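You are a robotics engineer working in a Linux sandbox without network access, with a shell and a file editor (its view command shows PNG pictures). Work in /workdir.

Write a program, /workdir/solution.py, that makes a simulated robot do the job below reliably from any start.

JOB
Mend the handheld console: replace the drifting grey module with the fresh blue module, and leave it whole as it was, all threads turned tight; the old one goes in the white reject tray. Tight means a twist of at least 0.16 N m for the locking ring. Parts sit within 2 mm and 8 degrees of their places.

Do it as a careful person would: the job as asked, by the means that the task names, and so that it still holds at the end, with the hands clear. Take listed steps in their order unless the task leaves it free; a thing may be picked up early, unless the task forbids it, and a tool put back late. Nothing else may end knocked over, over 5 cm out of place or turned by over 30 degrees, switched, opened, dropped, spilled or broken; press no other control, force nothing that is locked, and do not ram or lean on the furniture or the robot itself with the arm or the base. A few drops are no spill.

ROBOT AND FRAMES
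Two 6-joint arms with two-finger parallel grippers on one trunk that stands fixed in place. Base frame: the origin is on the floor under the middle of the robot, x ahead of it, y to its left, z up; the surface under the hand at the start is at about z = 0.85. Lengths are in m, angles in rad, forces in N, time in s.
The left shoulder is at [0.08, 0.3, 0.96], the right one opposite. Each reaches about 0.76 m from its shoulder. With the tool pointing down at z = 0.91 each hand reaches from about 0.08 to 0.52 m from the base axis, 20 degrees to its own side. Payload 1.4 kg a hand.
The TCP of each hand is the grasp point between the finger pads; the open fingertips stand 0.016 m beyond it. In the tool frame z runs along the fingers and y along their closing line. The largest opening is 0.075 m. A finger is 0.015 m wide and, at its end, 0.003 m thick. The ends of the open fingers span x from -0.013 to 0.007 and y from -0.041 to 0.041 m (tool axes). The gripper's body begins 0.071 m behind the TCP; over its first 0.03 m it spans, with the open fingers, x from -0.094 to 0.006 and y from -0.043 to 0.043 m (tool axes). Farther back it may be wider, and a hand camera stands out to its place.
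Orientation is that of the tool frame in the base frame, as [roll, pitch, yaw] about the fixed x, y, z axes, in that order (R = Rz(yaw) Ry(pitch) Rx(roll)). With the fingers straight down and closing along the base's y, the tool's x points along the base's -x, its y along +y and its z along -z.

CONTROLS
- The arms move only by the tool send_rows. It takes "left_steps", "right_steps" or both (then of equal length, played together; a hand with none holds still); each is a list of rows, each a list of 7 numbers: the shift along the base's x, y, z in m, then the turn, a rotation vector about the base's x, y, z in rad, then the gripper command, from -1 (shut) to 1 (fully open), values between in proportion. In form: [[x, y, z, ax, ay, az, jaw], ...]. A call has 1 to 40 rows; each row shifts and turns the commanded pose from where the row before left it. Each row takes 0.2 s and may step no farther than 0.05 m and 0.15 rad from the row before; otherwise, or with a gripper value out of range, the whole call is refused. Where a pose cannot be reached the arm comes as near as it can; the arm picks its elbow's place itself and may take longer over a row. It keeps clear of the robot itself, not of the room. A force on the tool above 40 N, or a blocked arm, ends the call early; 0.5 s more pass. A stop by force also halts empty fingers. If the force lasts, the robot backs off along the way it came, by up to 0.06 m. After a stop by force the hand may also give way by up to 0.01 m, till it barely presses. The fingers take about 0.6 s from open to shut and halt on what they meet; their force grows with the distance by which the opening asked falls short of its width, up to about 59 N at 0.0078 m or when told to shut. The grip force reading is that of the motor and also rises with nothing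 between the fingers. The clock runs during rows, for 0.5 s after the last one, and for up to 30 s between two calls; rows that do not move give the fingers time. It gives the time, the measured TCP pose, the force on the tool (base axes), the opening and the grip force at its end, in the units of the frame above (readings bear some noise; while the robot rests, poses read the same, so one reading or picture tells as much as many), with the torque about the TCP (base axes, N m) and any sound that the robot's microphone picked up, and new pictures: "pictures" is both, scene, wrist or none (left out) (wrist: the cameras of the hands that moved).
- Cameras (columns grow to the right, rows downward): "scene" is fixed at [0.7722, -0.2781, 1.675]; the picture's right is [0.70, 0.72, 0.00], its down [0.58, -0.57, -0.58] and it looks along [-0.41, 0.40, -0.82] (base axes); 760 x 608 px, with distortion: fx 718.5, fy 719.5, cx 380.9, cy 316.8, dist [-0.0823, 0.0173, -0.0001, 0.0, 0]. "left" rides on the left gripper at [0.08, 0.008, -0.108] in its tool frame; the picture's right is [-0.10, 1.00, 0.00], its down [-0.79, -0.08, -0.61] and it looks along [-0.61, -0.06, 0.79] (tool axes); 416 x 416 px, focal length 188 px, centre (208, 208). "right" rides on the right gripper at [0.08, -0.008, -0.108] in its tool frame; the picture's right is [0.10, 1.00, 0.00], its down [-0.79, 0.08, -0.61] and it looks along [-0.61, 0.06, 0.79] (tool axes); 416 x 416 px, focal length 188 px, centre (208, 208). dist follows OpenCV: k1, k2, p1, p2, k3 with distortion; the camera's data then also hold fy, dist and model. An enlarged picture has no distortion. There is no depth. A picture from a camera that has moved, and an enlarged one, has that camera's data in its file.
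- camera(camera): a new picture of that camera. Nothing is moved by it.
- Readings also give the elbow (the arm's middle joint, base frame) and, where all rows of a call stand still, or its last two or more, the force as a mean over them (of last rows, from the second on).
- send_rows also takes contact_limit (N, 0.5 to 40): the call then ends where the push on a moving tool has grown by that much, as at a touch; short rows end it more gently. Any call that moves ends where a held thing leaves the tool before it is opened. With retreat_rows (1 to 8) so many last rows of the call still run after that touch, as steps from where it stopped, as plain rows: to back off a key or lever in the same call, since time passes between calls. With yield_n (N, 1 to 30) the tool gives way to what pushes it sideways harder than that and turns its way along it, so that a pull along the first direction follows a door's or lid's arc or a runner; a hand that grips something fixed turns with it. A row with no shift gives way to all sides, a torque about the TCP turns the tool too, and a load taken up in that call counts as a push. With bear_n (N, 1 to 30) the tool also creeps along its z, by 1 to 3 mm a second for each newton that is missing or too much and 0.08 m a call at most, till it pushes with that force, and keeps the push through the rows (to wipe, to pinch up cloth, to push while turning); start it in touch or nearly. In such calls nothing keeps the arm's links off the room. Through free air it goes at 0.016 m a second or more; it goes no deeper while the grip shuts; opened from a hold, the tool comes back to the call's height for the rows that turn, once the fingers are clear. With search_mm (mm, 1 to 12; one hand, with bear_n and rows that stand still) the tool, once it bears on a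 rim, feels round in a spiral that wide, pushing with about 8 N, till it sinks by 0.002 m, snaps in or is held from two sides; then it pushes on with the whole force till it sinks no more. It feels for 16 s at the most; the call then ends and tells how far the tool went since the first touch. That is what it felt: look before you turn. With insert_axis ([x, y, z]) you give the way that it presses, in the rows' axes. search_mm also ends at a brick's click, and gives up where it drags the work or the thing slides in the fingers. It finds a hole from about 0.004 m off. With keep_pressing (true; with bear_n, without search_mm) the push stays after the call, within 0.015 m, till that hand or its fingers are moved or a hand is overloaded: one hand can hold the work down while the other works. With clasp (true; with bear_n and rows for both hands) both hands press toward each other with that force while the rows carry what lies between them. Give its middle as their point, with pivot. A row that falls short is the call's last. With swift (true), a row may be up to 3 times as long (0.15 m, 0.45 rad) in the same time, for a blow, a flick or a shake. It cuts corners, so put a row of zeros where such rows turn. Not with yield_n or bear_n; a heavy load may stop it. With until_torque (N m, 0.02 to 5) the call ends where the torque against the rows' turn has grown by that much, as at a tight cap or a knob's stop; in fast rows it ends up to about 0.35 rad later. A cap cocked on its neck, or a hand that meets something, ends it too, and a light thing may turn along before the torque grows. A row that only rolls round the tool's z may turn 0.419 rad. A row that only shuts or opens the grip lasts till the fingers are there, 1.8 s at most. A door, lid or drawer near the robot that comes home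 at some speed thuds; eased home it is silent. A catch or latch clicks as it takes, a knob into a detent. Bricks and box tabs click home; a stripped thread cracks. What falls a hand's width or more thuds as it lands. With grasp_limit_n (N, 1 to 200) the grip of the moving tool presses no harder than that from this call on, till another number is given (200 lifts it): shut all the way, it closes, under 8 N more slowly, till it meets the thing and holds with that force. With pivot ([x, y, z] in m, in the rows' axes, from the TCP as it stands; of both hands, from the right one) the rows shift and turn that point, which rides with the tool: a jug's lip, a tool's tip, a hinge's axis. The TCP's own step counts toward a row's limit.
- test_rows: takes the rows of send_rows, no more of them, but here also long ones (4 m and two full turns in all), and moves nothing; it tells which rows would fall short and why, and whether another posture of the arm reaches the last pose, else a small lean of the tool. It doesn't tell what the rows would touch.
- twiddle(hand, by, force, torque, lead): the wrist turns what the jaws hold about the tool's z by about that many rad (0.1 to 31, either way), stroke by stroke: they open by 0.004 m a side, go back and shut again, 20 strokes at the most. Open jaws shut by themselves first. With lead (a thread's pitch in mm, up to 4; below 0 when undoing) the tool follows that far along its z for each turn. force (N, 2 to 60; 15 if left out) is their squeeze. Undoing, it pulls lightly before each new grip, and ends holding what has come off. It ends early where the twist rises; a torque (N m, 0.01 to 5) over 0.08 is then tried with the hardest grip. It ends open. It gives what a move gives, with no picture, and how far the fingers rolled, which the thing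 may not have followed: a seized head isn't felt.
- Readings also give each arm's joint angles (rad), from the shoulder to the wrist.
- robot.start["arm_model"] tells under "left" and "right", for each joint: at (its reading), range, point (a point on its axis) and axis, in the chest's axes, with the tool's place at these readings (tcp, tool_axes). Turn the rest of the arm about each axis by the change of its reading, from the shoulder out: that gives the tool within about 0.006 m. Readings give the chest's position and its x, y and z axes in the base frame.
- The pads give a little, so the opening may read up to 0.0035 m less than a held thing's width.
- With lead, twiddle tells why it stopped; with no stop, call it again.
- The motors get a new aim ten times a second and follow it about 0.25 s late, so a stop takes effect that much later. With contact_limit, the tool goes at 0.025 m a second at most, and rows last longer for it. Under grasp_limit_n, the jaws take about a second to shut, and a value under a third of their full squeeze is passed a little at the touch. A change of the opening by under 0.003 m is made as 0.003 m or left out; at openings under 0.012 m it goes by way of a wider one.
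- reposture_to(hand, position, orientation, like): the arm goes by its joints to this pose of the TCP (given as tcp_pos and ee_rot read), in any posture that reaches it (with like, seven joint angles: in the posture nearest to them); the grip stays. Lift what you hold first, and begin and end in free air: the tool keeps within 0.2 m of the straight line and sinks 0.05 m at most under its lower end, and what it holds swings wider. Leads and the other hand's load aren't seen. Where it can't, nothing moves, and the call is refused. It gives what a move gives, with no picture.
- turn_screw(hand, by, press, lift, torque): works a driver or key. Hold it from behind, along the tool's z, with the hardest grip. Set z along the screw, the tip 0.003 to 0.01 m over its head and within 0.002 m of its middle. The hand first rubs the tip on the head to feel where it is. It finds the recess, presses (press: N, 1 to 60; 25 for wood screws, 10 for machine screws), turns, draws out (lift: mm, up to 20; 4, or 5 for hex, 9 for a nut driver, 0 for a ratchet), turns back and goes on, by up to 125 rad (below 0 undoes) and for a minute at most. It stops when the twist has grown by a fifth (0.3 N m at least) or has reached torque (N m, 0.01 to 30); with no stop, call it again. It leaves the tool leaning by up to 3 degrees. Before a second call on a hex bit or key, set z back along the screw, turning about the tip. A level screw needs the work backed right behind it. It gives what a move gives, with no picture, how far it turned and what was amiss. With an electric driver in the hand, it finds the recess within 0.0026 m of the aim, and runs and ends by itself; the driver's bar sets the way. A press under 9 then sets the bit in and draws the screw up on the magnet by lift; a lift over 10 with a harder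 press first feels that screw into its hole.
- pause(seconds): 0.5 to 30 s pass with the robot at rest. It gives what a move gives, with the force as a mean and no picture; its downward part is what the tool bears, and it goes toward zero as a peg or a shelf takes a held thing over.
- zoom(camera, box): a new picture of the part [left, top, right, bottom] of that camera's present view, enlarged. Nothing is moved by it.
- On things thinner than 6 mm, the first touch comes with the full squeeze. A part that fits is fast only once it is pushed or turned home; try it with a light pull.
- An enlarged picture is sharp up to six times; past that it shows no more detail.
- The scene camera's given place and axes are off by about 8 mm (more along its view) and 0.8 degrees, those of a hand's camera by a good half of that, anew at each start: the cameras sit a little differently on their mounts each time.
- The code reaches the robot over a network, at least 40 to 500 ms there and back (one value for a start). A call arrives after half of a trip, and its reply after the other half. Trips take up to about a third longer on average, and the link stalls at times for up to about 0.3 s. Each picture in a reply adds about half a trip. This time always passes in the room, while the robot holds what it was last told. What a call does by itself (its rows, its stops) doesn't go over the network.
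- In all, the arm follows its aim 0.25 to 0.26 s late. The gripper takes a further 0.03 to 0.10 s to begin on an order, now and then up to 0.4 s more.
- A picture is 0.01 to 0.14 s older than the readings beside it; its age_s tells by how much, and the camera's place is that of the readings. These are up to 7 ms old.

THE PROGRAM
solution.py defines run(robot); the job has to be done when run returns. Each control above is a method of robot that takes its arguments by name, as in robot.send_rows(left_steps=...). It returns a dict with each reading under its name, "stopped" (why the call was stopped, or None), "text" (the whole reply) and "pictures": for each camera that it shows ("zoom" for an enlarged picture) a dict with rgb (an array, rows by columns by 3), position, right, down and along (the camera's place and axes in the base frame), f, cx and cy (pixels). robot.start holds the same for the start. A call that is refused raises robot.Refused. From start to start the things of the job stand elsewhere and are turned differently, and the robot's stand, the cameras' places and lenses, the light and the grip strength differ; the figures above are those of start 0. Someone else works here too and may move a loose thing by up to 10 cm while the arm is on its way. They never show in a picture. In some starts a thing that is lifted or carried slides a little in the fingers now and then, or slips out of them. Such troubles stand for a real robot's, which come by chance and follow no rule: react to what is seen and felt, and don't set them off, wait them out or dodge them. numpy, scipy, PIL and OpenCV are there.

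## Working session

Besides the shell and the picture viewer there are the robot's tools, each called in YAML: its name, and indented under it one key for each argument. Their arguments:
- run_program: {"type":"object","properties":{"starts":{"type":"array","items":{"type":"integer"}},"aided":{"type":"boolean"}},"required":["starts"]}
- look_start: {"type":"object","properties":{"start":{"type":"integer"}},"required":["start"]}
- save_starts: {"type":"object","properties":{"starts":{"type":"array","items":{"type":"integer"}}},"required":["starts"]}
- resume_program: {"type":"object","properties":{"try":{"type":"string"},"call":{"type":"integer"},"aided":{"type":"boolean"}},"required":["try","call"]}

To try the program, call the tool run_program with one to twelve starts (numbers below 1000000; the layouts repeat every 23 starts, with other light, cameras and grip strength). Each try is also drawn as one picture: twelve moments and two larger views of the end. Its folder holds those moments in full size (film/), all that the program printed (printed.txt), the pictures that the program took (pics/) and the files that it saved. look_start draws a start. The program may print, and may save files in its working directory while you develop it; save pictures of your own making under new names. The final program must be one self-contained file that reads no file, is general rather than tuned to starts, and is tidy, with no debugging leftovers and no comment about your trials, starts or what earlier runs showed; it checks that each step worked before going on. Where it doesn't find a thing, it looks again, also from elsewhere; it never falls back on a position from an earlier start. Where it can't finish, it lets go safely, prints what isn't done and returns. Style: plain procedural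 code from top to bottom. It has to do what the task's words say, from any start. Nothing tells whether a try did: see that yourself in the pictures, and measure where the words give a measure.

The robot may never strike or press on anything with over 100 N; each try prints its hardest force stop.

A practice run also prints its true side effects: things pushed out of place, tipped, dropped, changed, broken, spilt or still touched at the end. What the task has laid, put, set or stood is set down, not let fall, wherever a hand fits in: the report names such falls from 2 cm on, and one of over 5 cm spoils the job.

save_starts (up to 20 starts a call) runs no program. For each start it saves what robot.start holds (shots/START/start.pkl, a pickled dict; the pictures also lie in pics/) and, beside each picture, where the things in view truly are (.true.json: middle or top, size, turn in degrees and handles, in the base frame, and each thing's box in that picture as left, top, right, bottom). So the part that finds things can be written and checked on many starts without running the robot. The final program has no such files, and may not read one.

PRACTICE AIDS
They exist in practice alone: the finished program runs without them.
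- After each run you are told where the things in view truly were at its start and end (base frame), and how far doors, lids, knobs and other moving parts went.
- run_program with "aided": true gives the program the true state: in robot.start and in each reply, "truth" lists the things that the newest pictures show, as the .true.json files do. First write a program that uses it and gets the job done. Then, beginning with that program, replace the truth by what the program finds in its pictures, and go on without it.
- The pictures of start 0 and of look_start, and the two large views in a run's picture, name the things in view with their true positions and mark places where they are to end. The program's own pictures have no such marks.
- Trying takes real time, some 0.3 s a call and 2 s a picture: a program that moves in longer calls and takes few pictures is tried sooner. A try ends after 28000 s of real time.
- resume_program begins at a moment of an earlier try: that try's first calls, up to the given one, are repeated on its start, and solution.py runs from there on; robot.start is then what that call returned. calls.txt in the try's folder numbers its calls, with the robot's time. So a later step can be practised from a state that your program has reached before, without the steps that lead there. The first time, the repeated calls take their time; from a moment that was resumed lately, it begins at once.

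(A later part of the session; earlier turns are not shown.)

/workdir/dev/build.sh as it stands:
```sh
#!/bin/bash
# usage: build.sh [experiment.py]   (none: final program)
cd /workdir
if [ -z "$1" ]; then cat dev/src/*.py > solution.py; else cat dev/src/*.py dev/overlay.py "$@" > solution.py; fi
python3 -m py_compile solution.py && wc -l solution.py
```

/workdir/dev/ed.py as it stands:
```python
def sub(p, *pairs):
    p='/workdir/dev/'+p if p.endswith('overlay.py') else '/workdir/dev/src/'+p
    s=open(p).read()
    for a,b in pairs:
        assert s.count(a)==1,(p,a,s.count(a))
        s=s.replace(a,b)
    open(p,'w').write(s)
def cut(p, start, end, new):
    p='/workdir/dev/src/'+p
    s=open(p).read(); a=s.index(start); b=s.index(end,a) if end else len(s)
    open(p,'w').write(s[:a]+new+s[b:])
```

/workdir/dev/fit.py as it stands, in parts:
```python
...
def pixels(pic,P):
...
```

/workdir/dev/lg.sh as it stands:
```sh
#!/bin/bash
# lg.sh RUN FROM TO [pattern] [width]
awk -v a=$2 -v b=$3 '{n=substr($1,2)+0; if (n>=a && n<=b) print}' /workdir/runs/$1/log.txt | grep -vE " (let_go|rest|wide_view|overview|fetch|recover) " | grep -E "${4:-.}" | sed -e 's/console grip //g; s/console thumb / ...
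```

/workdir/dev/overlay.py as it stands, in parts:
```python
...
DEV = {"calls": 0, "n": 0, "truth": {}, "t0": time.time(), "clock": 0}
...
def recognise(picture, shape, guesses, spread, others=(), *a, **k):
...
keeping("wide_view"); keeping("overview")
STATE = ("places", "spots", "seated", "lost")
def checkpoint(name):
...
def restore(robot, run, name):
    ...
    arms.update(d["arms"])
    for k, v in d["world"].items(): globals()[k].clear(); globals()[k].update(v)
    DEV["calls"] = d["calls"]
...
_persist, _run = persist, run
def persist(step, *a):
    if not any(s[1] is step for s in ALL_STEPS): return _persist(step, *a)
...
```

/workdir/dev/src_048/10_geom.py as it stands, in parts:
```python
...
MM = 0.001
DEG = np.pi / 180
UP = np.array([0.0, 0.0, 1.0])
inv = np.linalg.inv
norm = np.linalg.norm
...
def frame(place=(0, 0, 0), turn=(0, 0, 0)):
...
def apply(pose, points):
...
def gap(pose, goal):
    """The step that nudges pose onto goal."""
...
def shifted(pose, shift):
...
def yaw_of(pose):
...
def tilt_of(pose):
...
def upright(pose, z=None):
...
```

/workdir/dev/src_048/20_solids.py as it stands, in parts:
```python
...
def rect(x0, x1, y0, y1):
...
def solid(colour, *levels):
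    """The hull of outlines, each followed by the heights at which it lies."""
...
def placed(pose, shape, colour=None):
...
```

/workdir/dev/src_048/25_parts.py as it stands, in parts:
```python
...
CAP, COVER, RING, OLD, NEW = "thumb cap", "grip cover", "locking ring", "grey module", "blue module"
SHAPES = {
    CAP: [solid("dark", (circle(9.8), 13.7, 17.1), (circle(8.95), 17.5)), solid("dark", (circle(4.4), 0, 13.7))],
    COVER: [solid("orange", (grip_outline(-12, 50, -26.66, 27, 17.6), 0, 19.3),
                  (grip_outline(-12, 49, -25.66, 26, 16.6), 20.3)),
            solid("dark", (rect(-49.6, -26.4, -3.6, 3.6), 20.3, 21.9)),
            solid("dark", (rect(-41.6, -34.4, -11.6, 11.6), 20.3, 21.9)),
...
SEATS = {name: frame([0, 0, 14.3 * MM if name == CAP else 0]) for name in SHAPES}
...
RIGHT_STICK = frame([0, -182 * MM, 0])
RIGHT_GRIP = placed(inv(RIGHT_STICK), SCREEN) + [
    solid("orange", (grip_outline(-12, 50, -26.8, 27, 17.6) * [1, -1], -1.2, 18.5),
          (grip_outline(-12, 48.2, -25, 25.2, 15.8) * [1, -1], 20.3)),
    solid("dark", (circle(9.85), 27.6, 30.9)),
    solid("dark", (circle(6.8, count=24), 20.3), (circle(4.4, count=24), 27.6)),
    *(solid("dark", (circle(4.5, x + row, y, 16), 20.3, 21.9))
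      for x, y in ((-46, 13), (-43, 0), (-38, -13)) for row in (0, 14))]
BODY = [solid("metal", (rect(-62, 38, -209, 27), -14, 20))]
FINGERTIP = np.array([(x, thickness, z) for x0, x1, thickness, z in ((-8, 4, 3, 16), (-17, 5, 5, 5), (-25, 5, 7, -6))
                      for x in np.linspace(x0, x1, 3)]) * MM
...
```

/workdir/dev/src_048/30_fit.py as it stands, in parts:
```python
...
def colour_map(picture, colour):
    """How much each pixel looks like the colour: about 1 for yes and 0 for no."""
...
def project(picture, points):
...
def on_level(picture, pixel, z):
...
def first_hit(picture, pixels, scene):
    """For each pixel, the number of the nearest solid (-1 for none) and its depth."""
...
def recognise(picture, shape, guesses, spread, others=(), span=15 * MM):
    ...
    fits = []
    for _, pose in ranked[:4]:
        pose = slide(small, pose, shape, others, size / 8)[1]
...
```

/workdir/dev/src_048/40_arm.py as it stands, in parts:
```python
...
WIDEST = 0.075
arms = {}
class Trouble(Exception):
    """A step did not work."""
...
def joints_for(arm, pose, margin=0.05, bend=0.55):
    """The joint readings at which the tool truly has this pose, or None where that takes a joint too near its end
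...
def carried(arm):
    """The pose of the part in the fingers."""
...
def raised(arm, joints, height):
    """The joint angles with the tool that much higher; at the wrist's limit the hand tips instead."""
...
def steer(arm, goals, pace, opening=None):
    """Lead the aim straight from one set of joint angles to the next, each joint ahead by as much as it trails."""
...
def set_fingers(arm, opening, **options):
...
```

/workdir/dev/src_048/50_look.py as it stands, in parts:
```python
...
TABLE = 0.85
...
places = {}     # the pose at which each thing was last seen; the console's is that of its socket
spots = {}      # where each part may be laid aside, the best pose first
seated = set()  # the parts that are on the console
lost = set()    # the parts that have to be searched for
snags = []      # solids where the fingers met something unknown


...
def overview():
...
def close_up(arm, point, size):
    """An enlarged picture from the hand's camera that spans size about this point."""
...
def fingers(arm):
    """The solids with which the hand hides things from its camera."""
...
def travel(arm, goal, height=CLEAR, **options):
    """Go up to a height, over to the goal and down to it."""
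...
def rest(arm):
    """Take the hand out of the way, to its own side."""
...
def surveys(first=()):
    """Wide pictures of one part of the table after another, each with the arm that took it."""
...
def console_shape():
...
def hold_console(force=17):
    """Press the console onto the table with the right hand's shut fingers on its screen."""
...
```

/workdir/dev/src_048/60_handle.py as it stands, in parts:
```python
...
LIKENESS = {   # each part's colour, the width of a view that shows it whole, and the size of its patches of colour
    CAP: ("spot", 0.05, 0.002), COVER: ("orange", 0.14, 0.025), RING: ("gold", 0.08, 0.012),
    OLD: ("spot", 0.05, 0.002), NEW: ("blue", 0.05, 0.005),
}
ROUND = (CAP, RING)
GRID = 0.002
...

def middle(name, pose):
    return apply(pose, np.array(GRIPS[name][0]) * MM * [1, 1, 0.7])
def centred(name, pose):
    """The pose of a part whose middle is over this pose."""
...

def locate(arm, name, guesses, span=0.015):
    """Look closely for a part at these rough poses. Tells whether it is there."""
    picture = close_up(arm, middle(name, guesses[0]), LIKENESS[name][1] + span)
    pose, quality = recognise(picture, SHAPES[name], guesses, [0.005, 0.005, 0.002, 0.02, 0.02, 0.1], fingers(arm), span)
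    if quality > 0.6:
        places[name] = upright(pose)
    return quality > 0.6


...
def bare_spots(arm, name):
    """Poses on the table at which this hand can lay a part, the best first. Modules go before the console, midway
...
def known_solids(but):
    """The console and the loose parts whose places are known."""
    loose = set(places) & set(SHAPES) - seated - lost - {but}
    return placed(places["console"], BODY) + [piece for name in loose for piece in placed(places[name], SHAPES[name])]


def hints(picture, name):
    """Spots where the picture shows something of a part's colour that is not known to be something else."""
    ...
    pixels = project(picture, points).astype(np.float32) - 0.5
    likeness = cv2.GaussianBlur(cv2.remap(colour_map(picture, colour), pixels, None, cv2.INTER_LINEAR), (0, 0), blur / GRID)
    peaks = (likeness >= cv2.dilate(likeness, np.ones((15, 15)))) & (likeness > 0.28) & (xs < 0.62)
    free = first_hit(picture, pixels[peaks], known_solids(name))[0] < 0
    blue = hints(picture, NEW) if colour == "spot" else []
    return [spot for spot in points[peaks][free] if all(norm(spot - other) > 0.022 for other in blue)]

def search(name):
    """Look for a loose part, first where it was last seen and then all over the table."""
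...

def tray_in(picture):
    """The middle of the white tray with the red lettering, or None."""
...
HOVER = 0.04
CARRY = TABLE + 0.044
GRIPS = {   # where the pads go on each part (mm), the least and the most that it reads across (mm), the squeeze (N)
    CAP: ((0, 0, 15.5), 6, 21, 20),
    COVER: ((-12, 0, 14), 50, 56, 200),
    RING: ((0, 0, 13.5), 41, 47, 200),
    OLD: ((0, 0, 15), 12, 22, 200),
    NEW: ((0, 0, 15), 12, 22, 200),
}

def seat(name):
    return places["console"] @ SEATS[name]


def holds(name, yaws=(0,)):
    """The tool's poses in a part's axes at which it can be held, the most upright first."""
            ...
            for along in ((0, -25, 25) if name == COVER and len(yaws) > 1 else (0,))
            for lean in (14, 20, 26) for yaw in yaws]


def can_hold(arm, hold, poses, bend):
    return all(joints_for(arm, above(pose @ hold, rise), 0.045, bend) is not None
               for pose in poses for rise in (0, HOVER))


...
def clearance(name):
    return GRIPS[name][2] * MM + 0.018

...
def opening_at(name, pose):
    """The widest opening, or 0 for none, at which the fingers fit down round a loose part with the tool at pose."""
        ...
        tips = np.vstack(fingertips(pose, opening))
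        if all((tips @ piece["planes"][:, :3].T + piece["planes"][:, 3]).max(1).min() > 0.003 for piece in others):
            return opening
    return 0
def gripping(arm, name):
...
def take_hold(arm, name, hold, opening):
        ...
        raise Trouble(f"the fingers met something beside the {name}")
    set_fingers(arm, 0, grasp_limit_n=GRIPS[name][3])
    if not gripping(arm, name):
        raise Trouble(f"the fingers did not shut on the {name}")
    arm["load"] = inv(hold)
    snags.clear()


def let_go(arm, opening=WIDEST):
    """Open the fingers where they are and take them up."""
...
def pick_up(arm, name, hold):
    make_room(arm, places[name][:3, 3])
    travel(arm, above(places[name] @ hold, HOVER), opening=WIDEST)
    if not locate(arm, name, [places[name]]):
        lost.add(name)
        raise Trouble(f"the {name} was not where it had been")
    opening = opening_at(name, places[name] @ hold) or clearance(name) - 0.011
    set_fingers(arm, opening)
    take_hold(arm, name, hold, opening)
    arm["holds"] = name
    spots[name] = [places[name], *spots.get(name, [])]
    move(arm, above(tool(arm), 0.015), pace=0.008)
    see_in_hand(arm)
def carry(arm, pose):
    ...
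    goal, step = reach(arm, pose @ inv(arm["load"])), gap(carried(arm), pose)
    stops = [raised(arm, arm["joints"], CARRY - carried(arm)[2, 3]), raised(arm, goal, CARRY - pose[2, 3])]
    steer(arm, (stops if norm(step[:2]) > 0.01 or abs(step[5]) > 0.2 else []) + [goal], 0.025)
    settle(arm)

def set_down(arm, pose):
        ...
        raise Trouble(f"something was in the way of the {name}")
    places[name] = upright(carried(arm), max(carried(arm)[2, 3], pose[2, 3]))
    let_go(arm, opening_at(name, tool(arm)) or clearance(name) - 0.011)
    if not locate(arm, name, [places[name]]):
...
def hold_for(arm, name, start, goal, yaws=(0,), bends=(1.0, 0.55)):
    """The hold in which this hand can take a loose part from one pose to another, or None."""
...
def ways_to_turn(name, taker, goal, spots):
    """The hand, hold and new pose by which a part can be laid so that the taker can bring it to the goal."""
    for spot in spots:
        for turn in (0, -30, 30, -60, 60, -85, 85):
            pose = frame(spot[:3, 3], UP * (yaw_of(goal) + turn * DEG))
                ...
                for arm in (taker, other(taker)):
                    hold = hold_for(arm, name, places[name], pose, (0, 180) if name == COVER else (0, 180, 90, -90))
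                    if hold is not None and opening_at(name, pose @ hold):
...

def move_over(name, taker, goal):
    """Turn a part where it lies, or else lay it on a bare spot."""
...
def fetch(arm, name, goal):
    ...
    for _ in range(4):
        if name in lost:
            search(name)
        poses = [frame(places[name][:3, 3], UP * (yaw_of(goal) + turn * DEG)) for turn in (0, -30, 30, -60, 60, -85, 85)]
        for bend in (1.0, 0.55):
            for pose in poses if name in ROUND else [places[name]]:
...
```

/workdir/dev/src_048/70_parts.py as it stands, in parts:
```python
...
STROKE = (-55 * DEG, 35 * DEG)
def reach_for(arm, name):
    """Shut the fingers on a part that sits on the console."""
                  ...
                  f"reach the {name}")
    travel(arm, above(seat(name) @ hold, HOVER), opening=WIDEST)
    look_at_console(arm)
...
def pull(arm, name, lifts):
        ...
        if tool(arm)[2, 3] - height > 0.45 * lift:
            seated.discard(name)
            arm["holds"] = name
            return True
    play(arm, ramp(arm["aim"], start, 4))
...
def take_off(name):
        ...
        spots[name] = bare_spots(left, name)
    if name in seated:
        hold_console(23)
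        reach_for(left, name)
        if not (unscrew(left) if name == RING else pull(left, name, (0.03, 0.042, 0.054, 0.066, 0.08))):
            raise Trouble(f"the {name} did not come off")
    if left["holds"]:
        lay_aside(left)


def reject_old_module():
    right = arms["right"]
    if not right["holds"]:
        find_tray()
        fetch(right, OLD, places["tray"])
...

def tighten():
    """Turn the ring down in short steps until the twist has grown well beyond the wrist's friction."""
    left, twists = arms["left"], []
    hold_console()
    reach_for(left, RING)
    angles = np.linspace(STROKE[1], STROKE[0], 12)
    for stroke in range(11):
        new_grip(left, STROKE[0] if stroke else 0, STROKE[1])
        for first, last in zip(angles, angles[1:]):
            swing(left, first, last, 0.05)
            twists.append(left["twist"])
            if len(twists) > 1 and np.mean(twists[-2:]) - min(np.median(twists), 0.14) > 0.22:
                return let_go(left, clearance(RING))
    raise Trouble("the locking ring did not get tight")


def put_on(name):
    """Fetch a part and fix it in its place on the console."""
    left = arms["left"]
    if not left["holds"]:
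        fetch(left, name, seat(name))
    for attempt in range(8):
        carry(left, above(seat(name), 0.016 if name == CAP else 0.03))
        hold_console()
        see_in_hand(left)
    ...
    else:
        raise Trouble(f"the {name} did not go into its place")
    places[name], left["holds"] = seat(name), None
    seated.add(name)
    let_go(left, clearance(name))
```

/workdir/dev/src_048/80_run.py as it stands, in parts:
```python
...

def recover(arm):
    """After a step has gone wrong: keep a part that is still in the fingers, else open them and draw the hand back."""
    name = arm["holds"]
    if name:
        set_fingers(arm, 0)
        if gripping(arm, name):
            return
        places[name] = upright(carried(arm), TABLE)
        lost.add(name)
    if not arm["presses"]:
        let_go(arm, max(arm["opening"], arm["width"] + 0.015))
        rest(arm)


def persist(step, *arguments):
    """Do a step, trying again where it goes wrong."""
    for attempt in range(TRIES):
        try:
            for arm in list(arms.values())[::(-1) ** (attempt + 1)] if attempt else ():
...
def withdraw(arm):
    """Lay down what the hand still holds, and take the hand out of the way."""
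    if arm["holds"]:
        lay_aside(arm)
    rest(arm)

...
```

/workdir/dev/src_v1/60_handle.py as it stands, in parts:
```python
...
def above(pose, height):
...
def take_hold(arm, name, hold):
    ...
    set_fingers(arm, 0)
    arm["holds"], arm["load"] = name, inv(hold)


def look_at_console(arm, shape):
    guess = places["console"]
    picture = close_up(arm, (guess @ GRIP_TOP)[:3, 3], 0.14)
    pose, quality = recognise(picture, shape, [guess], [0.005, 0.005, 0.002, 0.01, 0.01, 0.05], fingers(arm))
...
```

```bash
cd /workdir; python3 - <<'E'
import sys; sys.path.insert(0,'dev')
from ed import *
sub('25_parts.py',
('''BODY = [solid("metal", (rect(-62, 38, -209, 27), -14, 20))]
''','''BODY = [solid("metal", (rect(-62, 38, -209, 27), -14, 0))] + placed(RIGHT_STICK, RIGHT_GRIP)
HAND = np.array([(80, 0, -108), *((x, y, -71) for x in (-94, 6) for y in (-43, 43))]) * MM   # camera and housing
'''))
sub('30_fit.py',('''    for _, pose in ranked[:4]:''','''    for _, pose in ranked[:4 + len(ranked) // 60]:'''))
sub('50_look.py',
('''lost = set()    # the parts that have to be searched for
''','''lost = set()    # the parts that have to be searched for
fallen = set()  # the parts that may have tipped over or landed on the console
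'''))
sub('60_handle.py',
('''def locate(arm, name, guesses, span=0.015):
    """Look closely for a part at these rough poses. Tells whether it is there."""
    picture = close_up(arm, middle(name, guesses[0]), LIKENESS[name][1] + span)
    pose, quality = recognise(picture, SHAPES[name], guesses, [0.005, 0.005, 0.002, 0.02, 0.02, 0.1], fingers(arm), span)
    if quality > 0.6:
        places[name] = upright(pose)
    return quality > 0.6
''','''def lowest(name, pose):
    return min(piece["points"][:, 2].min() for piece in placed(pose, SHAPES[name]))


def tipped(pose):
    return tilt_of(pose) > 10 * DEG


def locate(arm, name, guesses, span=0.015):
    """Look closely for a part at these rough poses. Tells whether it is there."""
    picture = close_up(arm, middle(name, guesses[0]), LIKENESS[name][1] + span)
    spread = [0.005] * 3 + [0.2] * 3 if name in fallen else [0.005, 0.005, 0.002, 0.02, 0.02, 0.1]
    pose, quality = recognise(picture, SHAPES[name], guesses, spread, fingers(arm), span)
    if quality < (0.7 if len(guesses) > 100 else 0.6):
        return False
    places[name] = pose if tipped(pose) else upright(pose)
    if not tipped(pose) and pose[2, 3] < TABLE + 0.009:
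        fallen.discard(name)
    return True
'''),
('''    return placed(places["console"], BODY) + [piece for name in loose for piece in placed(places[name], SHAPES[name])]
''','''    return (placed(places["console"], BODY + console_shape())
            + [piece for name in loose for piece in placed(places[name], SHAPES[name])])
'''),
('''    likeness = cv2.GaussianBlur(cv2.remap(colour_map(picture, colour), pixels, None, cv2.INTER_LINEAR), (0, 0), blur / GRID)
''','''    likeness = cv2.remap(colour_map(picture, colour), pixels, None, cv2.INTER_LINEAR)
    likeness = cv2.GaussianBlur(likeness, (0, 0), blur / GRID)
'''),
('''    free = first_hit(picture, pixels[peaks], known_solids(name))[0] < 0
''','''    free = first_hit(picture, pixels[peaks], [] if name in fallen else known_solids(name))[0] < 0
'''))
cut('60_handle.py','def search(name):','def tray_in','''def guesses_at(picture, name, spot):
    """The poses that a part seen at this spot may have. One that has fallen may lie any way, and higher up."""
    if name not in fallen:
        return [centred(name, frame([*spot[:2], TABLE], UP * turn * DEG))
                for turn in ([0] if name in ROUND else range(0, 360, 12))]
    turns = [Rotation.from_euler("ZYZ", [way, tilt, spin], degrees=True).as_matrix()
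             for tilt in (0, 25, 45, 70, 100, 180) for way in range(0, 360, 12)
             for spin in ([0] if name in ROUND or tilt % 180 == 0 else range(0, 360, 90))]
    return [frame(on_level(picture, project(picture, spot), TABLE + z), turn) @ frame(-middle(name, np.eye(4)))
            for z in (0.011, 0.027, 0.043) for turn in turns]


def search(name):
    """Look for a loose part, first where it was last seen and then all over the table."""
    last = middle(name, places.get(name, places["console"]))
    first = [last] if name in places else sorted(hints(overview(), name), key=lambda spot: norm(spot - last))[:2]
    for arm, picture in surveys(first):
        found = sorted(hints(picture, name), key=lambda spot: norm(spot - last))[:6]
        if name in fallen:
            found = [spot for spot in [*found[:3], last] if norm((spot - last)[:2]) < 0.15]
        for spot in found:
            if locate(arm, name, guesses_at(picture, name, spot), 0.025):
                step = gap(seat(name), places[name])
                if norm(step[:2]) < 0.003 and not tipped(places[name]) and (name in ROUND or abs(step[5]) < 0.1):
                    seated.add(name)
                return lost.discard(name)
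    fallen.discard(name)
    raise Trouble(f"the {name} was not found")


''')
sub('60_handle.py',
('''def seat(name):
    return places["console"] @ SEATS[name]


''',''),
('''def middle(name, pose):''','''def seat(name):
    return places["console"] @ SEATS[name]


def middle(name, pose):'''),
('''def holds(name, yaws=(0,)):''','''def holds(name, yaws=(0,), leans=(14, 20, 26)):'''),
('''            for lean in (14, 20, 26) for yaw in yaws]
''','''            for lean in leans for yaw in yaws]


def hover(pose):
    """The tool's pose from which the open fingers go down to this one."""
    way = UP - pose[2, 1] * pose[:3, 1]
    return shifted(pose, HOVER * way / norm(way))
'''),
('''    return all(joints_for(arm, above(pose @ hold, rise), 0.045, bend) is not None
               for pose in poses for rise in (0, HOVER))
''','''    return (all(apply(pose @ hold, HAND)[:, 2].min() > TABLE + 0.033 for pose in poses)
            and all(joints_for(arm, hand, 0.045, bend) is not None
                    for pose in poses for hand in (pose @ hold, hover(pose @ hold))))
'''),
('''        if all((tips @ piece["planes"][:, :3].T + piece["planes"][:, 3]).max(1).min() > 0.003 for piece in others):
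''','''        gaps = [(tips @ piece["planes"][:, :3].T + piece["planes"][:, 3]).max(1).min() for piece in others]
        if min(gaps) > 0.003 and tips[:, 2].min() > TABLE:
'''),
('''    OLD: ((0, 0, 15), 12, 22, 200),
    NEW: ((0, 0, 15), 12, 22, 200),''','''    OLD: ((0, 0, 15), 12, 24, 200),
    NEW: ((0, 0, 15), 12, 24, 200),'''),
('''    return GRIPS[name][2] * MM + 0.018''','''    return GRIPS[name][2] * MM + 0.017'''),
('''    set_fingers(arm, 0, grasp_limit_n=GRIPS[name][3])
    if not gripping(arm, name):
        raise Trouble(f"the fingers did not shut on the {name}")
    arm["load"] = inv(hold)
    snags.clear()
''','''    arm["holds"], arm["load"] = name, inv(hold)
    set_fingers(arm, 0, grasp_limit_n=GRIPS[name][3])
    if not gripping(arm, name):
        raise Trouble(f"the fingers did not shut on the {name}")
    snags.clear()
'''),
('''    travel(arm, above(places[name] @ hold, HOVER), opening=WIDEST)
    if not locate''','''    travel(arm, hover(places[name] @ hold), opening=WIDEST)
    if not locate'''),
('''    arm["holds"] = name
    spots[name] = [places[name], *spots.get(name, [])]
''','''    if name not in fallen:
        spots[name] = [places[name], *spots.get(name, [])]
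'''),
('''    stops = [raised(arm, arm["joints"], CARRY - carried(arm)[2, 3]), raised(arm, goal, CARRY - pose[2, 3])]
    steer(arm, (stops if norm(step[:2]) > 0.01 or abs(step[5]) > 0.2 else []) + [goal], 0.025)
''','''    stops = [raised(arm, joints, CARRY - lowest(arm["holds"], at))
             for joints, at in ((arm["joints"], carried(arm)), (goal, pose))]
    steer(arm, (stops if norm(step[:2]) > 0.01 or norm(step[3:]) > 0.2 else []) + [goal], 0.025)
'''),
('''    if not locate(arm, name, [places[name]]):
        lost.add(name)


def lay_aside''','''    if not locate(arm, name, [places[name]]):
        lost.add(name)
        fallen.add(name)
        raise Trouble(f"the {name} did not stay as it was set down")


def lay_aside'''),
('''    places[name] = upright(carried(arm), max(carried(arm)[2, 3], pose[2, 3]))
''','''    places[name] = upright(carried(arm), lowest(name, pose))
    fallen.discard(name)
'''))
cut('60_handle.py','def move_over(',None,'''def ways_to_right(name, spots):
    """The hand, hold and new pose by which a part that has tipped over can be stood up, or as nearly as may be."""
    start, tilt = places[name], tilt_of(places[name])
    way = np.arctan2(start[1, 2], start[0, 2])
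    own = Rotation.from_euler("ZY", [way, tilt]).inv().as_matrix() @ start[:3, :3]
    options = [(arm, shifted(hold, start[2, :3] * rise)) for rise in (0, 0.003, 0.006) for arm in arms.values()
               for hold in holds(name, YAWS[name], sorted(range(-180, 180, 5), key=lambda lean: abs(lean - 14)))]
    options = [(arm, hold) for arm, hold in options
               if can_hold(arm, hold, [start], 0.55) and opening_at(name, start @ hold)]
    for rest_of_tilt in np.arange(0, tilt, 12 * DEG):
        for spot in spots:
            for new_way in np.array([90, -90, 45, -45, 135, -135, 0, 180]) * DEG:
                pose = frame(spot[:3, 3], Rotation.from_euler("ZY", [new_way, rest_of_tilt]).as_matrix() @ own)
                pose = above(pose, TABLE - lowest(name, pose))
                yield from ((arm, hold, pose) for arm, hold in options
                            if can_hold(arm, hold, [pose], 0.55) and opening_at(name, pose @ hold))


def move_over(name, taker, goal):
    """Turn a part where it lies, or else lay it on a bare spot."""
    if tipped(places[name]):
        way = next(ways_to_right(name, bare_spots(taker, name)[:21:7]), None)
    else:
        way = next(ways_to_turn(name, taker, goal, [] if name in fallen else [places[name]]), None)
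        way = way or next(ways_to_turn(name, taker, goal, bare_spots(taker, name)[::7]), None)
    if way is None:
        snags.clear()
        lost.add(name)
        raise Trouble(f"no way was found to move the {name}")
    pick_up(way[0], name, way[1])
    set_down(way[0], way[2])


def fetch(arm, name, goal):
    """Get a loose part into this hand, in a hold in which it can be brought to the goal."""
    for _ in range(4):
        if name in lost:
            search(name)
        if name in seated:
            raise Trouble(f"the {name} has fallen into its place")
        poses = [places[name]]
        if name in ROUND:
            poses = [frame(places[name][:3, 3], UP * (yaw_of(goal) + turn * DEG)) for turn in TURNS]
        for bend in () if tipped(places[name]) else (1.0, 0.55):
            for pose in poses:
                hold = hold_for(arm, name, pose, goal, bends=[bend])
                if hold is not None:
                    places[name] = pose
                    return pick_up(arm, name, hold)
        move_over(name, arm, goal)
    raise Trouble(f"the {name} could not be taken")


''')
sub('60_handle.py',
('''        for turn in (0, -30, 30, -60, 60, -85, 85):''','''        for turn in TURNS:'''),
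('''(0, 180) if name == COVER else (0, 180, 90, -90))''','''YAWS[name])'''),
('''    NEW: ((0, 0, 15), 12, 24, 200),
}
''','''    NEW: ((0, 0, 15), 12, 24, 200),
}
YAWS = {name: (0, 180) if name == COVER else (0, 180, 90, -90) for name in SHAPES}   # the sides it can be held by
TURNS = (0, -30, 30, -60, 60, -85, 85)
'''))
sub('70_parts.py',
('''    travel(arm, above(seat(name) @ hold, HOVER), opening=WIDEST)''','''    travel(arm, hover(seat(name) @ hold), opening=WIDEST)'''),
('''            seated.discard(name)
            arm["holds"] = name
''','''            seated.discard(name)
'''),
('''    if name in seated:
        hold_console(23)''','''    if name in lost:
        search(name)
    if name in seated:
        hold_console(23)'''),
('''    if left["holds"]:
        lay_aside(left)


def reject''','''    elif name in fallen and not left["holds"]:
        fetch(left, name, spots[name][0])
    if left["holds"]:
        lay_aside(left)


def reject'''),
('''    if not left["holds"]:
        fetch(left, name, seat(name))
    for attempt in range(8):''','''    if name in seated:
        take_off(name)
    if not left["holds"]:
        fetch(left, name, seat(name))
    for attempt in range(6):'''),
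('''    else:
        raise Trouble(f"the {name} did not go into its place")
    places[name], left["holds"] = seat(name), None
    seated.add(name)
    let_go(left, clearance(name))
''','''    else:
        lay_aside(left)
        raise Trouble(f"the {name} did not go into its place")
    places[name] = seat(name)
    seated.add(name)
    persist(let_go, left, clearance(name))
'''))
cut('70_parts.py','def tighten():','def put_on','''''')
s=open('dev/src/70_parts.py').read().rstrip()+'''


def tighten():
    """Turn the ring down in short steps until the twist has grown well beyond the wrist's friction."""
    left, twists = arms["left"], []
    if RING not in seated:
        put_on(RING)
    hold_console()
    reach_for(left, RING)
    for stroke in range(11):
        new_grip(left, STROKE[0] if stroke else 0, STROKE[1])
        angle = STROKE[1]
        while angle > STROKE[0]:
            step = 3 * DEG if twists and twists[-1] > np.median(twists) + 0.09 else 8.2 * DEG
            swing(left, angle, angle - step, 0.05)
            angle -= step
            twists.append(left["twist"])
            if np.mean(twists[-2:]) - min(np.median(twists), 0.14) > 0.25:
                return persist(let_go, left, clearance(RING))
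    raise Trouble("the locking ring did not get tight")


'''
open('dev/src/70_parts.py','w').write(s)
cut('80_run.py','def recover(arm):','def persist','''def recover(arm):
    """After a step has gone wrong: keep a loose part that is still in the fingers, else open them and draw back."""
    name = arm["holds"]
    if name:
        set_fingers(arm, 0)
        if not gripping(arm, name):
            places[name] = carried(arm)
            seated.discard(name)
            lost.add(name)
            fallen.add(name)
        elif name not in seated or height_over_seat(arm) > 0.012:
            return seated.discard(name)
    if not arm["presses"]:
        let_go(arm, max(arm["opening"], arm["width"] + 0.015))
        rest(arm)


''')
sub('80_run.py',('''    if arm["holds"]:
        lay_aside(arm)
    rest(arm)''','''    recover(arm)
    if arm["holds"]:
        lay_aside(arm)
    rest(arm)'''))
sub('overlay.py',('''STATE = ("places", "spots", "seated", "lost")''','''STATE = ("places", "spots", "seated", "lost", "fallen")'''),
('''for k, v in d["world"].items()''','''for k, v in d["world"].items()'''))
E
cat > dev/z1.py <<'E'
DROPS = {1: 0.42, 2: 0.2, 3: 0.3, 4: 0.3}
STOP = 5
DEV["keep"] = True
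E
dev/build.sh dev/drop.py dev/z1.py; cat dev/w.py
```

```text
1701 solution.py
import pickle,cv2,numpy as np,glob,sys,os
src=''.join(open(f).read() for f in sorted(glob.glob('/workdir/dev/src/*.py')))
exec(src)
np.set_printoptions(precision=3,suppress=True,linewidth=200)
def wide(run,n):
    d=pickle.load(open(f'/workdir/runs/{run}/wide/{n:03d}.pkl','rb')) if isinstance(n,int) else pickle.load(open(n,'rb'))
    d['pic']['smooth']=d['pic']['smooth'].astype(np.float32)
    places.clear(); places.update(d['places'])
    return d['arm'],d['pic'],d['truth']
```

```bash
cd /workdir; python3 - <<'E'
import sys; sys.path.insert(0,'dev')
from ed import *
cut('70_parts.py','def tighten():',None,'''def screw_down(arm):
    """Turn the ring in short steps until the twist has grown well beyond the wrist's friction. Gives the strokes."""
    twists = []
    for stroke in range(11):
        new_grip(arm, STROKE[0] if stroke else 0, STROKE[1])
        angle = STROKE[1]
        while angle > STROKE[0]:
            step = 3 * DEG if twists and twists[-1] > np.median(twists) + 0.09 else 8.2 * DEG
            first, angle = angle, max(angle - step, STROKE[0])
            swing(arm, first, angle, 0.05)
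            twists.append(arm["twist"])
            if np.mean(twists[-2:]) - min(np.median(twists), 0.14) > 0.25:
                return stroke + 1
    raise Trouble("the locking ring did not get tight")


def tighten():
    left = arms["left"]
    if RING not in seated:
        put_on(RING)
    hold_console()
    reach_for(left, RING)
    strokes = screw_down(left)
    persist(let_go, left, clearance(RING))
    if strokes < 3:
        take_off(RING)
        raise Trouble("the locking ring jammed on its thread")


''')
E
dev/build.sh dev/drop.py dev/z1.py
```

```text
1710 solution.py
```

run_program:
  starts: [1,9,13,0]
  aided: true

```text
start 1: the program ran to its end; ended at 1359 s after 343 calls; force stops 0; side effects: none; picture: runs/050_start1/film.png
truly, at the start (base frame, m): fresh blue module middle [0.372, 0.084, 0.861], turned 9.0 degrees; console grip cover middle [0.47, 0.111, 0.874], turned -90.0 degrees; console thumb cap middle [0.482, 0.111, 0.887], turned -90.0 degrees; white reject tray top [0.46, -0.185, 0.854], turned -90.0 degrees; spares tray middle [0.46, 0.225, 0.853], turned -90.0 degrees; white reject tray middle [0.46, -0.185, 0.853], turned -90.0 degrees; board brush middle [0.645, -0.2, 0.867], turned -10.0 degrees; rubber stamp middle [0.665, 0.335, 0.889], turned -90.0 degrees; repair ticket middle [0.637, 0.45, 0.85], turned -90.0 degrees; sponge middle [0.65, 0.17, 0.866]; handheld console middle [0.47, 0.02, 0.873], turned -90.0 degrees; flux-stained main board middle [0.663, -0.05, 0.854], turned -90.0 degrees; ink pad middle [0.75, 0.445, 0.858], turned -90.0 degrees; scrap tray middle [0.77, 0.25, 0.867], turned -90.0 degrees; new joystick module middle [0.746, 0.16, 0.863], turned -90.0 degrees; worn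 joystick module middle [0.773, 0.272, 0.863], turned -90.0 degrees
truly, at the end (base frame, m): fresh blue module middle [0.372, 0.084, 0.861], turned 9.0 degrees; locking ring middle [0.409, 0.346, 0.858], turned 3.0 degrees; console grip cover middle [0.473, 0.426, 0.86], turned -90.0 degrees; console thumb cap middle [0.486, 0.196, 0.863], turned -91.0 degrees; drifting grey module middle [0.441, 0.113, 0.872], turned 115.0 degrees; white reject tray top [0.46, -0.185, 0.854], turned -90.0 degrees; spares tray middle [0.46, 0.225, 0.853], turned -90.0 degrees; white reject tray middle [0.46, -0.185, 0.853], turned -90.0 degrees; rubber stamp middle [0.665, 0.335, 0.889], turned -90.0 degrees; board brush middle [0.645, -0.2, 0.867], turned -10.0 degrees; repair ticket middle [0.637, 0.45, 0.85], turned -90.0 degrees; sponge middle [0.65, 0.17, 0.866]; handheld console middle [0.469, 0.02, 0.873], turned -89.0 degrees; ink pad middle [0.75, 0.445, 0.858], turned -90.0 degrees; flux-stained main board middle [0.663, -0.05, 0.854], turned -90.0 degrees; scrap tray middle [0.77, 0.25, 0.867], turned -90.0 degrees
Stopped because the grey module was not where it had been. Not done: take off the grey module; put the grey module in the reject tray; put on the blue module; put on the locking ring; tighten the locking ring; put on the grip cover; put on the thumb cap
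clock 1359 calls 343 cpu 762 ["[('thumb cap', 0.42, [485, 196, 863], 0)]", 'dropped@44', "[('grip cover', 0.2, [472, 132, 874], 36)]", 'dropped@60', "[('locking ring', 0.3, [451, 176, 864], 17)]", 'dropped@144', "[('grey module', 0.3, [441, 113, 872], 108)]", 'dropped@200', 'the grey module was not where it had been@227', 'the grey module was not where it had been@247', 'the grey module was not where it had been@265', 'the grey module was not where it had been@286', 'the grey module was not where it had been@304', 'no way was found to move the grey module@322', 'the grey module was not where it had been@340']

start 9: the program ran to its end; ended at 616 s after 340 calls; force stops 0; side effects: none; picture: runs/050_start9/film.png
truly, at the start (base frame, m): fresh blue module middle [0.508, 0.242, 0.861], turned 58.0 degrees; console grip cover middle [0.42, 0.061, 0.874], turned -90.0 degrees; console thumb cap middle [0.432, 0.061, 0.887], turned -90.0 degrees; white reject tray top [0.41, -0.235, 0.854], turned -90.0 degrees; white reject tray middle [0.41, -0.235, 0.853], turned -90.0 degrees; spares tray middle [0.41, 0.175, 0.853], turned -90.0 degrees; board brush middle [0.595, -0.25, 0.867], turned -10.0 degrees; repair ticket middle [0.587, 0.4, 0.85], turned -90.0 degrees; rubber stamp middle [0.615, 0.285, 0.889], turned -90.0 degrees; handheld console middle [0.42, -0.03, 0.873], turned -90.0 degrees; sponge middle [0.6, 0.12, 0.866]; flux-stained main board middle [0.613, -0.1, 0.854], turned -90.0 degrees; ink pad middle [0.7, 0.395, 0.858], turned -90.0 degrees; board tray middle [0.655, -0.1, 0.856], turned -90.0 degrees; scrap tray middle [0.72, 0.2, 0.867], turned -90.0 degrees; new joystick module middle [0.696, 0.11, 0.863], turned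 -90.0 degrees
truly, at the end (base frame, m): fresh blue module middle [0.508, 0.242, 0.861], turned 58.0 degrees; locking ring middle [0.359, 0.339, 0.867], turned -122.0 degrees; console grip cover middle [0.427, 0.378, 0.86], turned -88.0 degrees; console thumb cap middle [0.43, 0.152, 0.863], turned -91.0 degrees; drifting grey module middle [0.43, 0.06, 0.875], turned -89.0 degrees; white reject tray top [0.41, -0.235, 0.854], turned -90.0 degrees; white reject tray middle [0.41, -0.235, 0.853], turned -90.0 degrees; spares tray middle [0.407, 0.177, 0.853], turned -90.0 degrees; board brush middle [0.595, -0.25, 0.867], turned -10.0 degrees; repair ticket middle [0.587, 0.4, 0.85], turned -90.0 degrees; rubber stamp middle [0.615, 0.285, 0.889], turned -90.0 degrees; handheld console middle [0.418, -0.03, 0.873], turned -89.0 degrees; sponge middle [0.6, 0.12, 0.866]; flux-stained main board middle [0.613, -0.1, 0.854], turned -90.0 degrees; ink pad middle [0.7, 0.395, 0.858], turned -90.0 degrees; board tray middle [0.655, -0.1, 0.856], turned -90.0 degrees
Stopped because the locking ring was not where it had been. Not done: take off the locking ring; take off the grey module; put the grey module in the reject tray; put on the blue module; put on the locking ring; tighten the locking ring; put on the grip cover; put on the thumb cap
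clock 616 calls 340 cpu 123 ["[('thumb cap', 0.42, [435, 149, 863], 0)]", 'dropped@44', "[('grip cover', 0.2, [426, 81, 874], 36)]", 'dropped@59', "[('locking ring', 0.3, [409, 121, 863], 14)]", 'dropped@150', 'the locking ring did not stay as it was set down@171', 'the locking ring did not stay as it was set down@192', 'the locking ring was not where it had been@222', 'the locking ring was not where it had been@250', 'the locking ring was not where it had been@279', 'the locking ring was not where it had been@308', 'the locking ring was not where it had been@336']

start 13: the program ran to its end; ended at 552 s after 257 calls; force stops 0; side effects: none; picture: runs/050_start13/film.png
truly, at the start (base frame, m): fresh blue module middle [0.379, 0.277, 0.861], turned 89.0 degrees; console grip cover middle [0.47, 0.161, 0.874], turned -90.0 degrees; console thumb cap middle [0.482, 0.161, 0.887], turned -90.0 degrees; white reject tray top [0.46, -0.135, 0.854], turned -90.0 degrees; spares tray middle [0.46, 0.275, 0.853], turned -90.0 degrees; white reject tray middle [0.46, -0.135, 0.853], turned -90.0 degrees; handheld console middle [0.47, 0.07, 0.873], turned -90.0 degrees; sponge middle [0.65, 0.22, 0.866]; rubber stamp middle [0.665, 0.385, 0.889], turned -90.0 degrees; board brush middle [0.645, -0.15, 0.867], turned -10.0 degrees; repair ticket middle [0.637, 0.5, 0.85], turned -90.0 degrees; new joystick module middle [0.746, 0.21, 0.863], turned -90.0 degrees; new joystick module middle [0.746, 0.172, 0.863], turned -90.0 degrees; scrap tray middle [0.77, 0.3, 0.867], turned -90.0 degrees; new joystick module middle [0.746, 0.134, 0.863], turned -90.0 degrees; ink pad middle [0.75, 0.495, 0.858], turned -90.0 degrees
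truly, at the end (base frame, m): 
truly, parts that move: bench scale tare button slides from 0 (shut) to 2 (open) mm: -0 at the start, -0 to -0 on the way, -0 at the end
clock 552 calls 257 cpu 66 ["[('thumb cap', 0.42, [486, 249, 863], 0)]", 'dropped@44', "[('grip cover', 0.2, [471, 178, 874], 36)]", 'dropped@60', "[('locking ring', 0.3, [461, 268, 862], 0)]", 'dropped@152', 'the locking ring did not stay as it was set down@177', '[]', 'dropped@235']

start 0: the program ran to its end; ended at 479 s after 241 calls; force stops 0; side effects: none; picture: runs/050_start0/film.png
truly, at the start (base frame, m): fresh blue module middle [0.521, 0.292, 0.861], turned 77.0 degrees; console grip cover middle [0.42, 0.111, 0.874], turned -90.0 degrees; console thumb cap middle [0.432, 0.111, 0.887], turned -90.0 degrees; white reject tray top [0.41, -0.185, 0.854], turned -90.0 degrees; spares tray middle [0.41, 0.225, 0.853], turned -90.0 degrees; white reject tray middle [0.41, -0.185, 0.853], turned -90.0 degrees; rubber stamp middle [0.615, 0.335, 0.889], turned -90.0 degrees; board brush middle [0.595, -0.2, 0.867], turned -10.0 degrees; repair ticket middle [0.587, 0.45, 0.85], turned -90.0 degrees; sponge middle [0.6, 0.17, 0.866]; handheld console middle [0.42, 0.02, 0.873], turned -90.0 degrees; ink pad middle [0.7, 0.445, 0.858], turned -90.0 degrees; flux-stained main board middle [0.613, -0.05, 0.854], turned -90.0 degrees; scrap tray middle [0.72, 0.25, 0.867], turned -90.0 degrees; worn joystick module middle [0.723, 0.272, 0.863], turned -90.0 degrees; new joystick module middle [0.696, 0.16, 0.863], turned -90.0 degrees
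truly, at the end (base frame, m): fresh blue module middle [0.521, 0.292, 0.861], turned 77.0 degrees; locking ring middle [0.333, 0.309, 0.858], turned 37.0 degrees; console grip cover middle [0.421, 0.429, 0.86], turned -89.0 degrees; console thumb cap middle [0.435, 0.2, 0.863], turned -91.0 degrees; drifting grey module middle [0.332, -0.047, 0.861], turned -90.0 degrees; white reject tray top [0.41, -0.185, 0.854], turned -90.0 degrees; handheld console middle [0.421, 0.021, 0.873], turned -90.0 degrees; white reject tray middle [0.41, -0.185, 0.853], turned -90.0 degrees; board brush middle [0.595, -0.2, 0.867], turned -10.0 degrees; flux-stained main board middle [0.613, -0.05, 0.854], turned -90.0 degrees; spares tray middle [0.41, 0.225, 0.853], turned -90.0 degrees; board tray middle [0.655, -0.05, 0.856], turned -90.0 degrees; sponge middle [0.6, 0.17, 0.866]; unsoldered main board middle [0.701, -0.05, 0.854], turned -90.0 degrees; new joystick module middle [0.696, 0.084, 0.863], turned -90.0 degrees; new joystick module middle [0.696, 0.122, 0.863], turned -90.0 degrees
clock 479 calls 241 cpu 68 ["[('thumb cap', 0.42, [435, 199, 863], 0)]", 'dropped@44', "[('grip cover', 0.2, [426, 130, 874], 36)]", 'dropped@59', "[('locking ring', 0.3, [381, 174, 864], 15)]", 'dropped@143', 'the locking ring did not stay as it was set down@165', "[('grey module', 0.3, [401, 79, 879], 0)]", 'dropped@220']
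```

```bash
cd /workdir; dev/lg.sh 050_start13 150 260 "" 200 | grep -v "swing\|new_grip\|travel\|wide_view\| rest \|let_go" | cut -c1-220 | head -70
```

```text
[150 323] pull True l pads [486.1 161.2 893.3] w 44.2 F -0.9
[150 323] unscrew ['left'] True
[152 327] FORCED DROP locking ring row 6 of 20 [('locking ring', [0.461, 0.268, 0.862], 72.0, 0)]
[152 327] !! TROUBLE in carry : dropped | blue module [379, 277, 861] y89.0 t0; cover [472, 471, 860] y-90.0 t0; cap [486, 249, 863] y-90.0 t2; console [469, 70, 873] y-89.0 t0; locking ring [461, 268
[158 336] hints locking ring [[0.46, 0.27, 0.86], [0.444, 0.46, 0.86], [0.482, 0.46, 0.86]]
[159 336] rec#28 lockingring q=0.87 (465.8 268.8 869.5 | -179.1 0.1 -168.2) d(6.7 -1.4 18.0 | -18.4 178.9 -1.4)
[159 336] locate locking ring True (465.8 268.8 869.5 | -179.1 0.1 -168.2) | locking ring [461, 268, 862] y72.0 t0
[159 336] search ['locking ring'] None
[161 340] bare_spots 77 (415.1 379.7 850.0 | 0.0 0.0 0.0)
[163 347] rec#29 lockingring q=0.97 (463.5 268.4 867.5 | 179.3 -0.9 -166.6) d(-2.3 -0.4 -2.1 | 1.3 1.3 1.7)
[163 347] locate locking ring True (463.5 268.4 867.5 | 179.3 -0.9 -166.6) | locking ring [461, 268, 862] y72.0 t0
[165 351] move l pads [462.6 271.7 860.8] w 52.9 F 0.9 err (-0.7 3.1 3.9 | 0.8 -0.1 -0.0)
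[166 352] move l pads [462.8 271. 860.7] w 52.9 F 0.1 err (-0.5 2.5 3.8 | 0.6 -0.0 -0.2)
[167 353] move l pads [464.6 269.4 860.6] w 52.9 F 3.0 err (1.2 0.9 3.7 | 0.4 -0.3 0.2)
[168 354] move l pads [464.5 269.5 860.4] w 52.9 F 2.4 err (1.1 1.0 3.5 | 0.3 -0.4 0.2)
[169 356] take_hold l pads [464.7 269.4 860.5] w 44.4 F 2.7
[170 358] move l pads [463.6 268. 870.6] w 44.4 F -1.3 err (-1.1 -1.3 -4.9 | -0.4 0.1 0.0)
[171 358] fit#30 lockingring q=0.86 (464.3 264.5 878.2 | -178.9 -1.9 -168.6) d(0.6 -3.5 -3.0 | -1.9 1.0 -2.2)
[171 358] see_in_hand True l pads [463.6 268. 870.6] w 44.4 F -1.3 part (464.3 264.5 878.2 | -178.9 -1.9 -168.6) hold (-0.2 3.7 7.5 | -178.4 -26.6 -93.0) | locking ring [462, 265, 872] y71.0 t1
[172 366] carry l pads [412. 380.7 876. ] w 44.4 F -1.3 part (412.6 374.7 881.8 | -107.7 6.5 -2.4) err (-2.4 -4.9 -5.6 | 0.4 0.6 -0.5)
[173 366] fit#31 lockingring q=0.82 (412.6 374.8 881.9 | -109.2 6.9 -3.1) d(-0.0 0.1 0.1 | -1.5 0.4 -0.5)
[173 366] see_in_hand True l pads [412. 380.7 876. ] w 44.4 F -1.3 part (412.6 374.8 881.9 | -109.2 6.9 -3.1) hold (-0.2 3.7 7.5 | -177.9 -25.1 -93.7) | locking ring [409, 379, 880] y-156.0 t71
[177 372] rec#32 lockingring q=0.41 (420.3 345.9 848.4 | -0.7 1.3 6.2) d(6.2 -32.9 -1.6 | -0.8 1.2 0.4)
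[177 372] locate locking ring False (414.1 378.8 850.0 | 0.0 0.0 5.8) | locking ring [417, 341, 858] y163.0 t180
[177 372] !! TROUBLE in set_down : the locking ring did not stay as it was set down | blue module [379, 277, 861] y89.0 t0; cover [472, 471, 860] y-90.0 t0; cap [474, 235, 862] y-90.0 t66; console [46
[182 382] hints locking ring [[0.43, 0.342, 0.86], [0.486, 0.466, 0.86], [0.438, 0.468, 0.86], [0.488, 0.49, 0.86], [0.4, 0.614, 0.86]]
[183 382] rec#33 lockingring q=0.98 (422.0 343.3 866.7 | -179.9 0.3 -136.6) d(-7.2 1.1 15.1 | -66.4 166.9 -0.0)
[183 382] locate locking ring True (422.0 343.3 866.7 | -179.9 0.3 -136.6) | locking ring [417, 341, 858] y163.0 t180
[183 382] search ['locking ring'] None
[185 386] bare_spots 30 (395.1 409.7 850.0 | 0.0 0.0 0.0)
[187 392] rec#34 lockingring q=0.98 (420.3 340.8 866.4 | 179.3 0.2 -139.3) d(-1.8 -2.4 -0.3 | 0.5 0.6 -2.7)
[187 392] locate locking ring True (420.3 340.8 866.4 | 179.3 0.2 -139.3) | locking ring [417, 341, 858] y163.0 t180
[189 396] move l pads [418.8 341.6 862.6] w 64.0 F 0.0 err (-1.4 0.6 3.6 | 0.1 0.1 0.3)
[190 397] move l pads [419.7 341.1 862.4] w 64.0 F 1.8 err (-0.6 0.1 3.4 | -0.1 -0.1 0.1)
[191 398] move l pads [419.6 341.1 862.2] w 63.9 F 2.1 err (-0.7 0.1 3.2 | -0.1 -0.1 0.3)
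[192 399] move l pads [419.8 341.3 861.9] w 63.9 F 3.0 err (-0.5 0.5 2.9 | -0.3 -0.2 -0.2)
[193 401] take_hold l pads [419.9 341.3 861.7] w 44.2 F 2.6
[194 402] move l pads [421. 341.5 871.3] w 44.2 F 0.6 err (1.0 0.2 -5.4 | 0.2 -0.3 -0.0)
[195 402] fit#35 lockingring q=0.99 (421.3 341.4 875.6 | 179.8 0.8 -137.5) d(0.4 0.0 -3.2 | -0.1 -0.2 1.9)
[195 402] see_in_hand True l pads [421. 341.5 871.3] w 44.2 F 0.6 part (421.3 341.4 875.6 | 179.8 0.8 -137.5) hold (0.2 0.3 4.3 | -179.8 -15.1 -178.1) | locking ring [418, 342, 867] y163.0 t180
[196 408] carry l pads [393.6 413.5 880.5] w 44.2 F -1.3 part (393.8 409.9 882.9 | -148.3 54.0 -52.0) err (-1.3 0.3 -5.6 | -0.0 0.7 0.1)
[197 408] fit#36 lockingring q=0.99 (393.8 410.3 882.8 | -147.1 54.2 -50.7) d(-0.0 0.3 -0.2 | 0.6 -0.4 0.4)
[197 408] see_in_hand True l pads [393.6 413.5 880.5] w 44.2 F -1.3 part (393.8 410.3 882.8 | -147.1 54.2 -50.7) hold (0.3 0.2 3.9 | -179.7 -15.7 -177.6) | locking ring [389, 415, 879] y-146.0 t121
[201 414] rec#37 lockingring q=0.64 (396.8 437.7 850.1 | -0.2 0.4 68.3) d(1.8 28.3 0.1 | -0.4 -0.0 -0.4)
[201 414] locate locking ring True (396.8 437.7 850.1 | 0.0 0.0 68.3) | locking ring [392, 436, 858] y-125.0 t180
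[201 414] set_down (395.1 409.7 876.5 | -147.3 53.5 -51.4)
[201 414] move_over ['locking ring', 'left'] None
[203 420] rec#38 lockingring q=0.75 (397.4 437.0 851.1 | 0.1 0.1 2.9) d(0.6 -0.7 1.0 | 0.1 0.1 2.9)
[203 420] locate locking ring True (397.4 437.0 851.1 | 0.0 0.0 2.9) | locking ring [392, 436, 858] y-125.0 t180
[205 424] move l pads [397. 437.4 864.9] w 64.0 F -1.0 err (-0.4 0.4 0.2 | 0.0 -0.1 0.1)
[206 426] take_hold l pads [397.4 437.1 864.9] w 43.9 F -1.4
[207 427] move l pads [399.5 437.6 881. ] w 43.9 F -0.2 err (2.0 0.5 1.1 | 0.0 -0.2 -0.0)
[208 427] fit#39 lockingring q=0.70 (400.2 437.4 866.9 | -0.0 -0.6 3.8) d(0.7 -0.3 -0.6 | 0.0 -0.3 0.8)
[208 427] see_in_hand True l pads [399.5 437.6 881. ] w 43.9 F -0.2 part (400.2 437.4 866.9 | -0.0 -0.6 3.8) hold (-0.6 0.3 14.1 | -0.0 -13.7 -0.8) | locking ring [395, 437, 874] y-125.0 t180
[209 429] carry l pads [396.8 437.2 875.7] w 43.9 F 0.2 part (397.3 436.9 861.6 | 0.0 0.1 2.8) err (-0.0 -0.0 -1.5 | -0.0 0.1 -0.1)
[210 429] fit#40 lockingring q=0.69 (397.6 436.9 861.4 | -0.1 -0.2 3.4) d(0.2 -0.1 -0.2 | -0.1 -0.3 0.6)
[210 429] see_in_hand True l pads [396.8 437.2 875.7] w 43.9 F 0.2 part (397.6 436.9 861.4 | -0.1 -0.2 3.4) hold (-0.7 0.3 14.3 | 0.1 -13.4 -1.5) | locking ring [392, 436, 869] y-126.0 t180
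[214 435] rec#41 lockingring q=0.74 (394.8 437.7 851.2 | 0.2 0.1 3.6) d(-0.6 0.6 0.1 | 0.1 0.1 0.6)
[214 435] locate locking ring True (394.8 437.7 851.2 | 0.0 0.0 3.6) | locking ring [392, 436, 869] y-126.0 t180(old)
[214 435] set_down (397.4 437.0 851.1 | 0.0 0.0 2.9)
[214 435] ==== STEP 4 take off the grey module | blue module [379, 277, 861] y89.0 t0(old); cover [472, 471, 860] y-90.0 t0(old); cap [474, 234, 862] y-90.0 t66(old); console [469, 70, 873] y-89.0 t0(
[216 440] move r pads [475.3 44.5 893.9] w 0.0 F 1.3 err (0.8 -0.8 0.3 | 0.2 -0.1 -0.1)
[219 451] bare_spots 34 (385.1 -0.3 850.0 | 0.0 0.0 0.0)
[222 460] fit#42 RIGHT_GRIP q=0.97 (487.5 -19.3 864.4 | 0.4 0.1 0.9) d(0.4 2.0 -0.2 | 0.4 0.1 0.9)
[222 460] look_at_console (487.1 160.7 864.5 | 0.0 0.0 0.0) cover [472, 471, 860] y-90.0 t0(old); cap [474, 234, 862] y-90.0 t66(old); console [469, 70, 873] y-89.0 t0(old)
[223 462] move r pads [475.1 44.6 894.3] w 0.0 F 1.5 err (-0.1 -0.1 0.7 | 0.0 -0.1 0.1)
[225 466] hold_console r pads [472.3 38.9 866.1] w 0.0 F 23.4
[227 470] fit#43 shape15 q=0.98 (485.3 161.6 863.7 | 0.1 0.1 0.9) d(-1.8 0.9 -0.8 | 0.1 0.1 0.9)
[227 470] look_at_console (485.3 161.6 863.7 | 0.0 0.0 0.9) cover [472, 471, 860] y-90.0 t0(old); cap [474, 234, 862] y-90.0 t66(old); console [469, 70, 873] y-89.0 t0(old)
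[228 472] move l pads [486.6 163.3 878.7] w 40.8 F -0.2 err (1.2 1.7 -0.0 | 0.1 -0.2 0.1)
```

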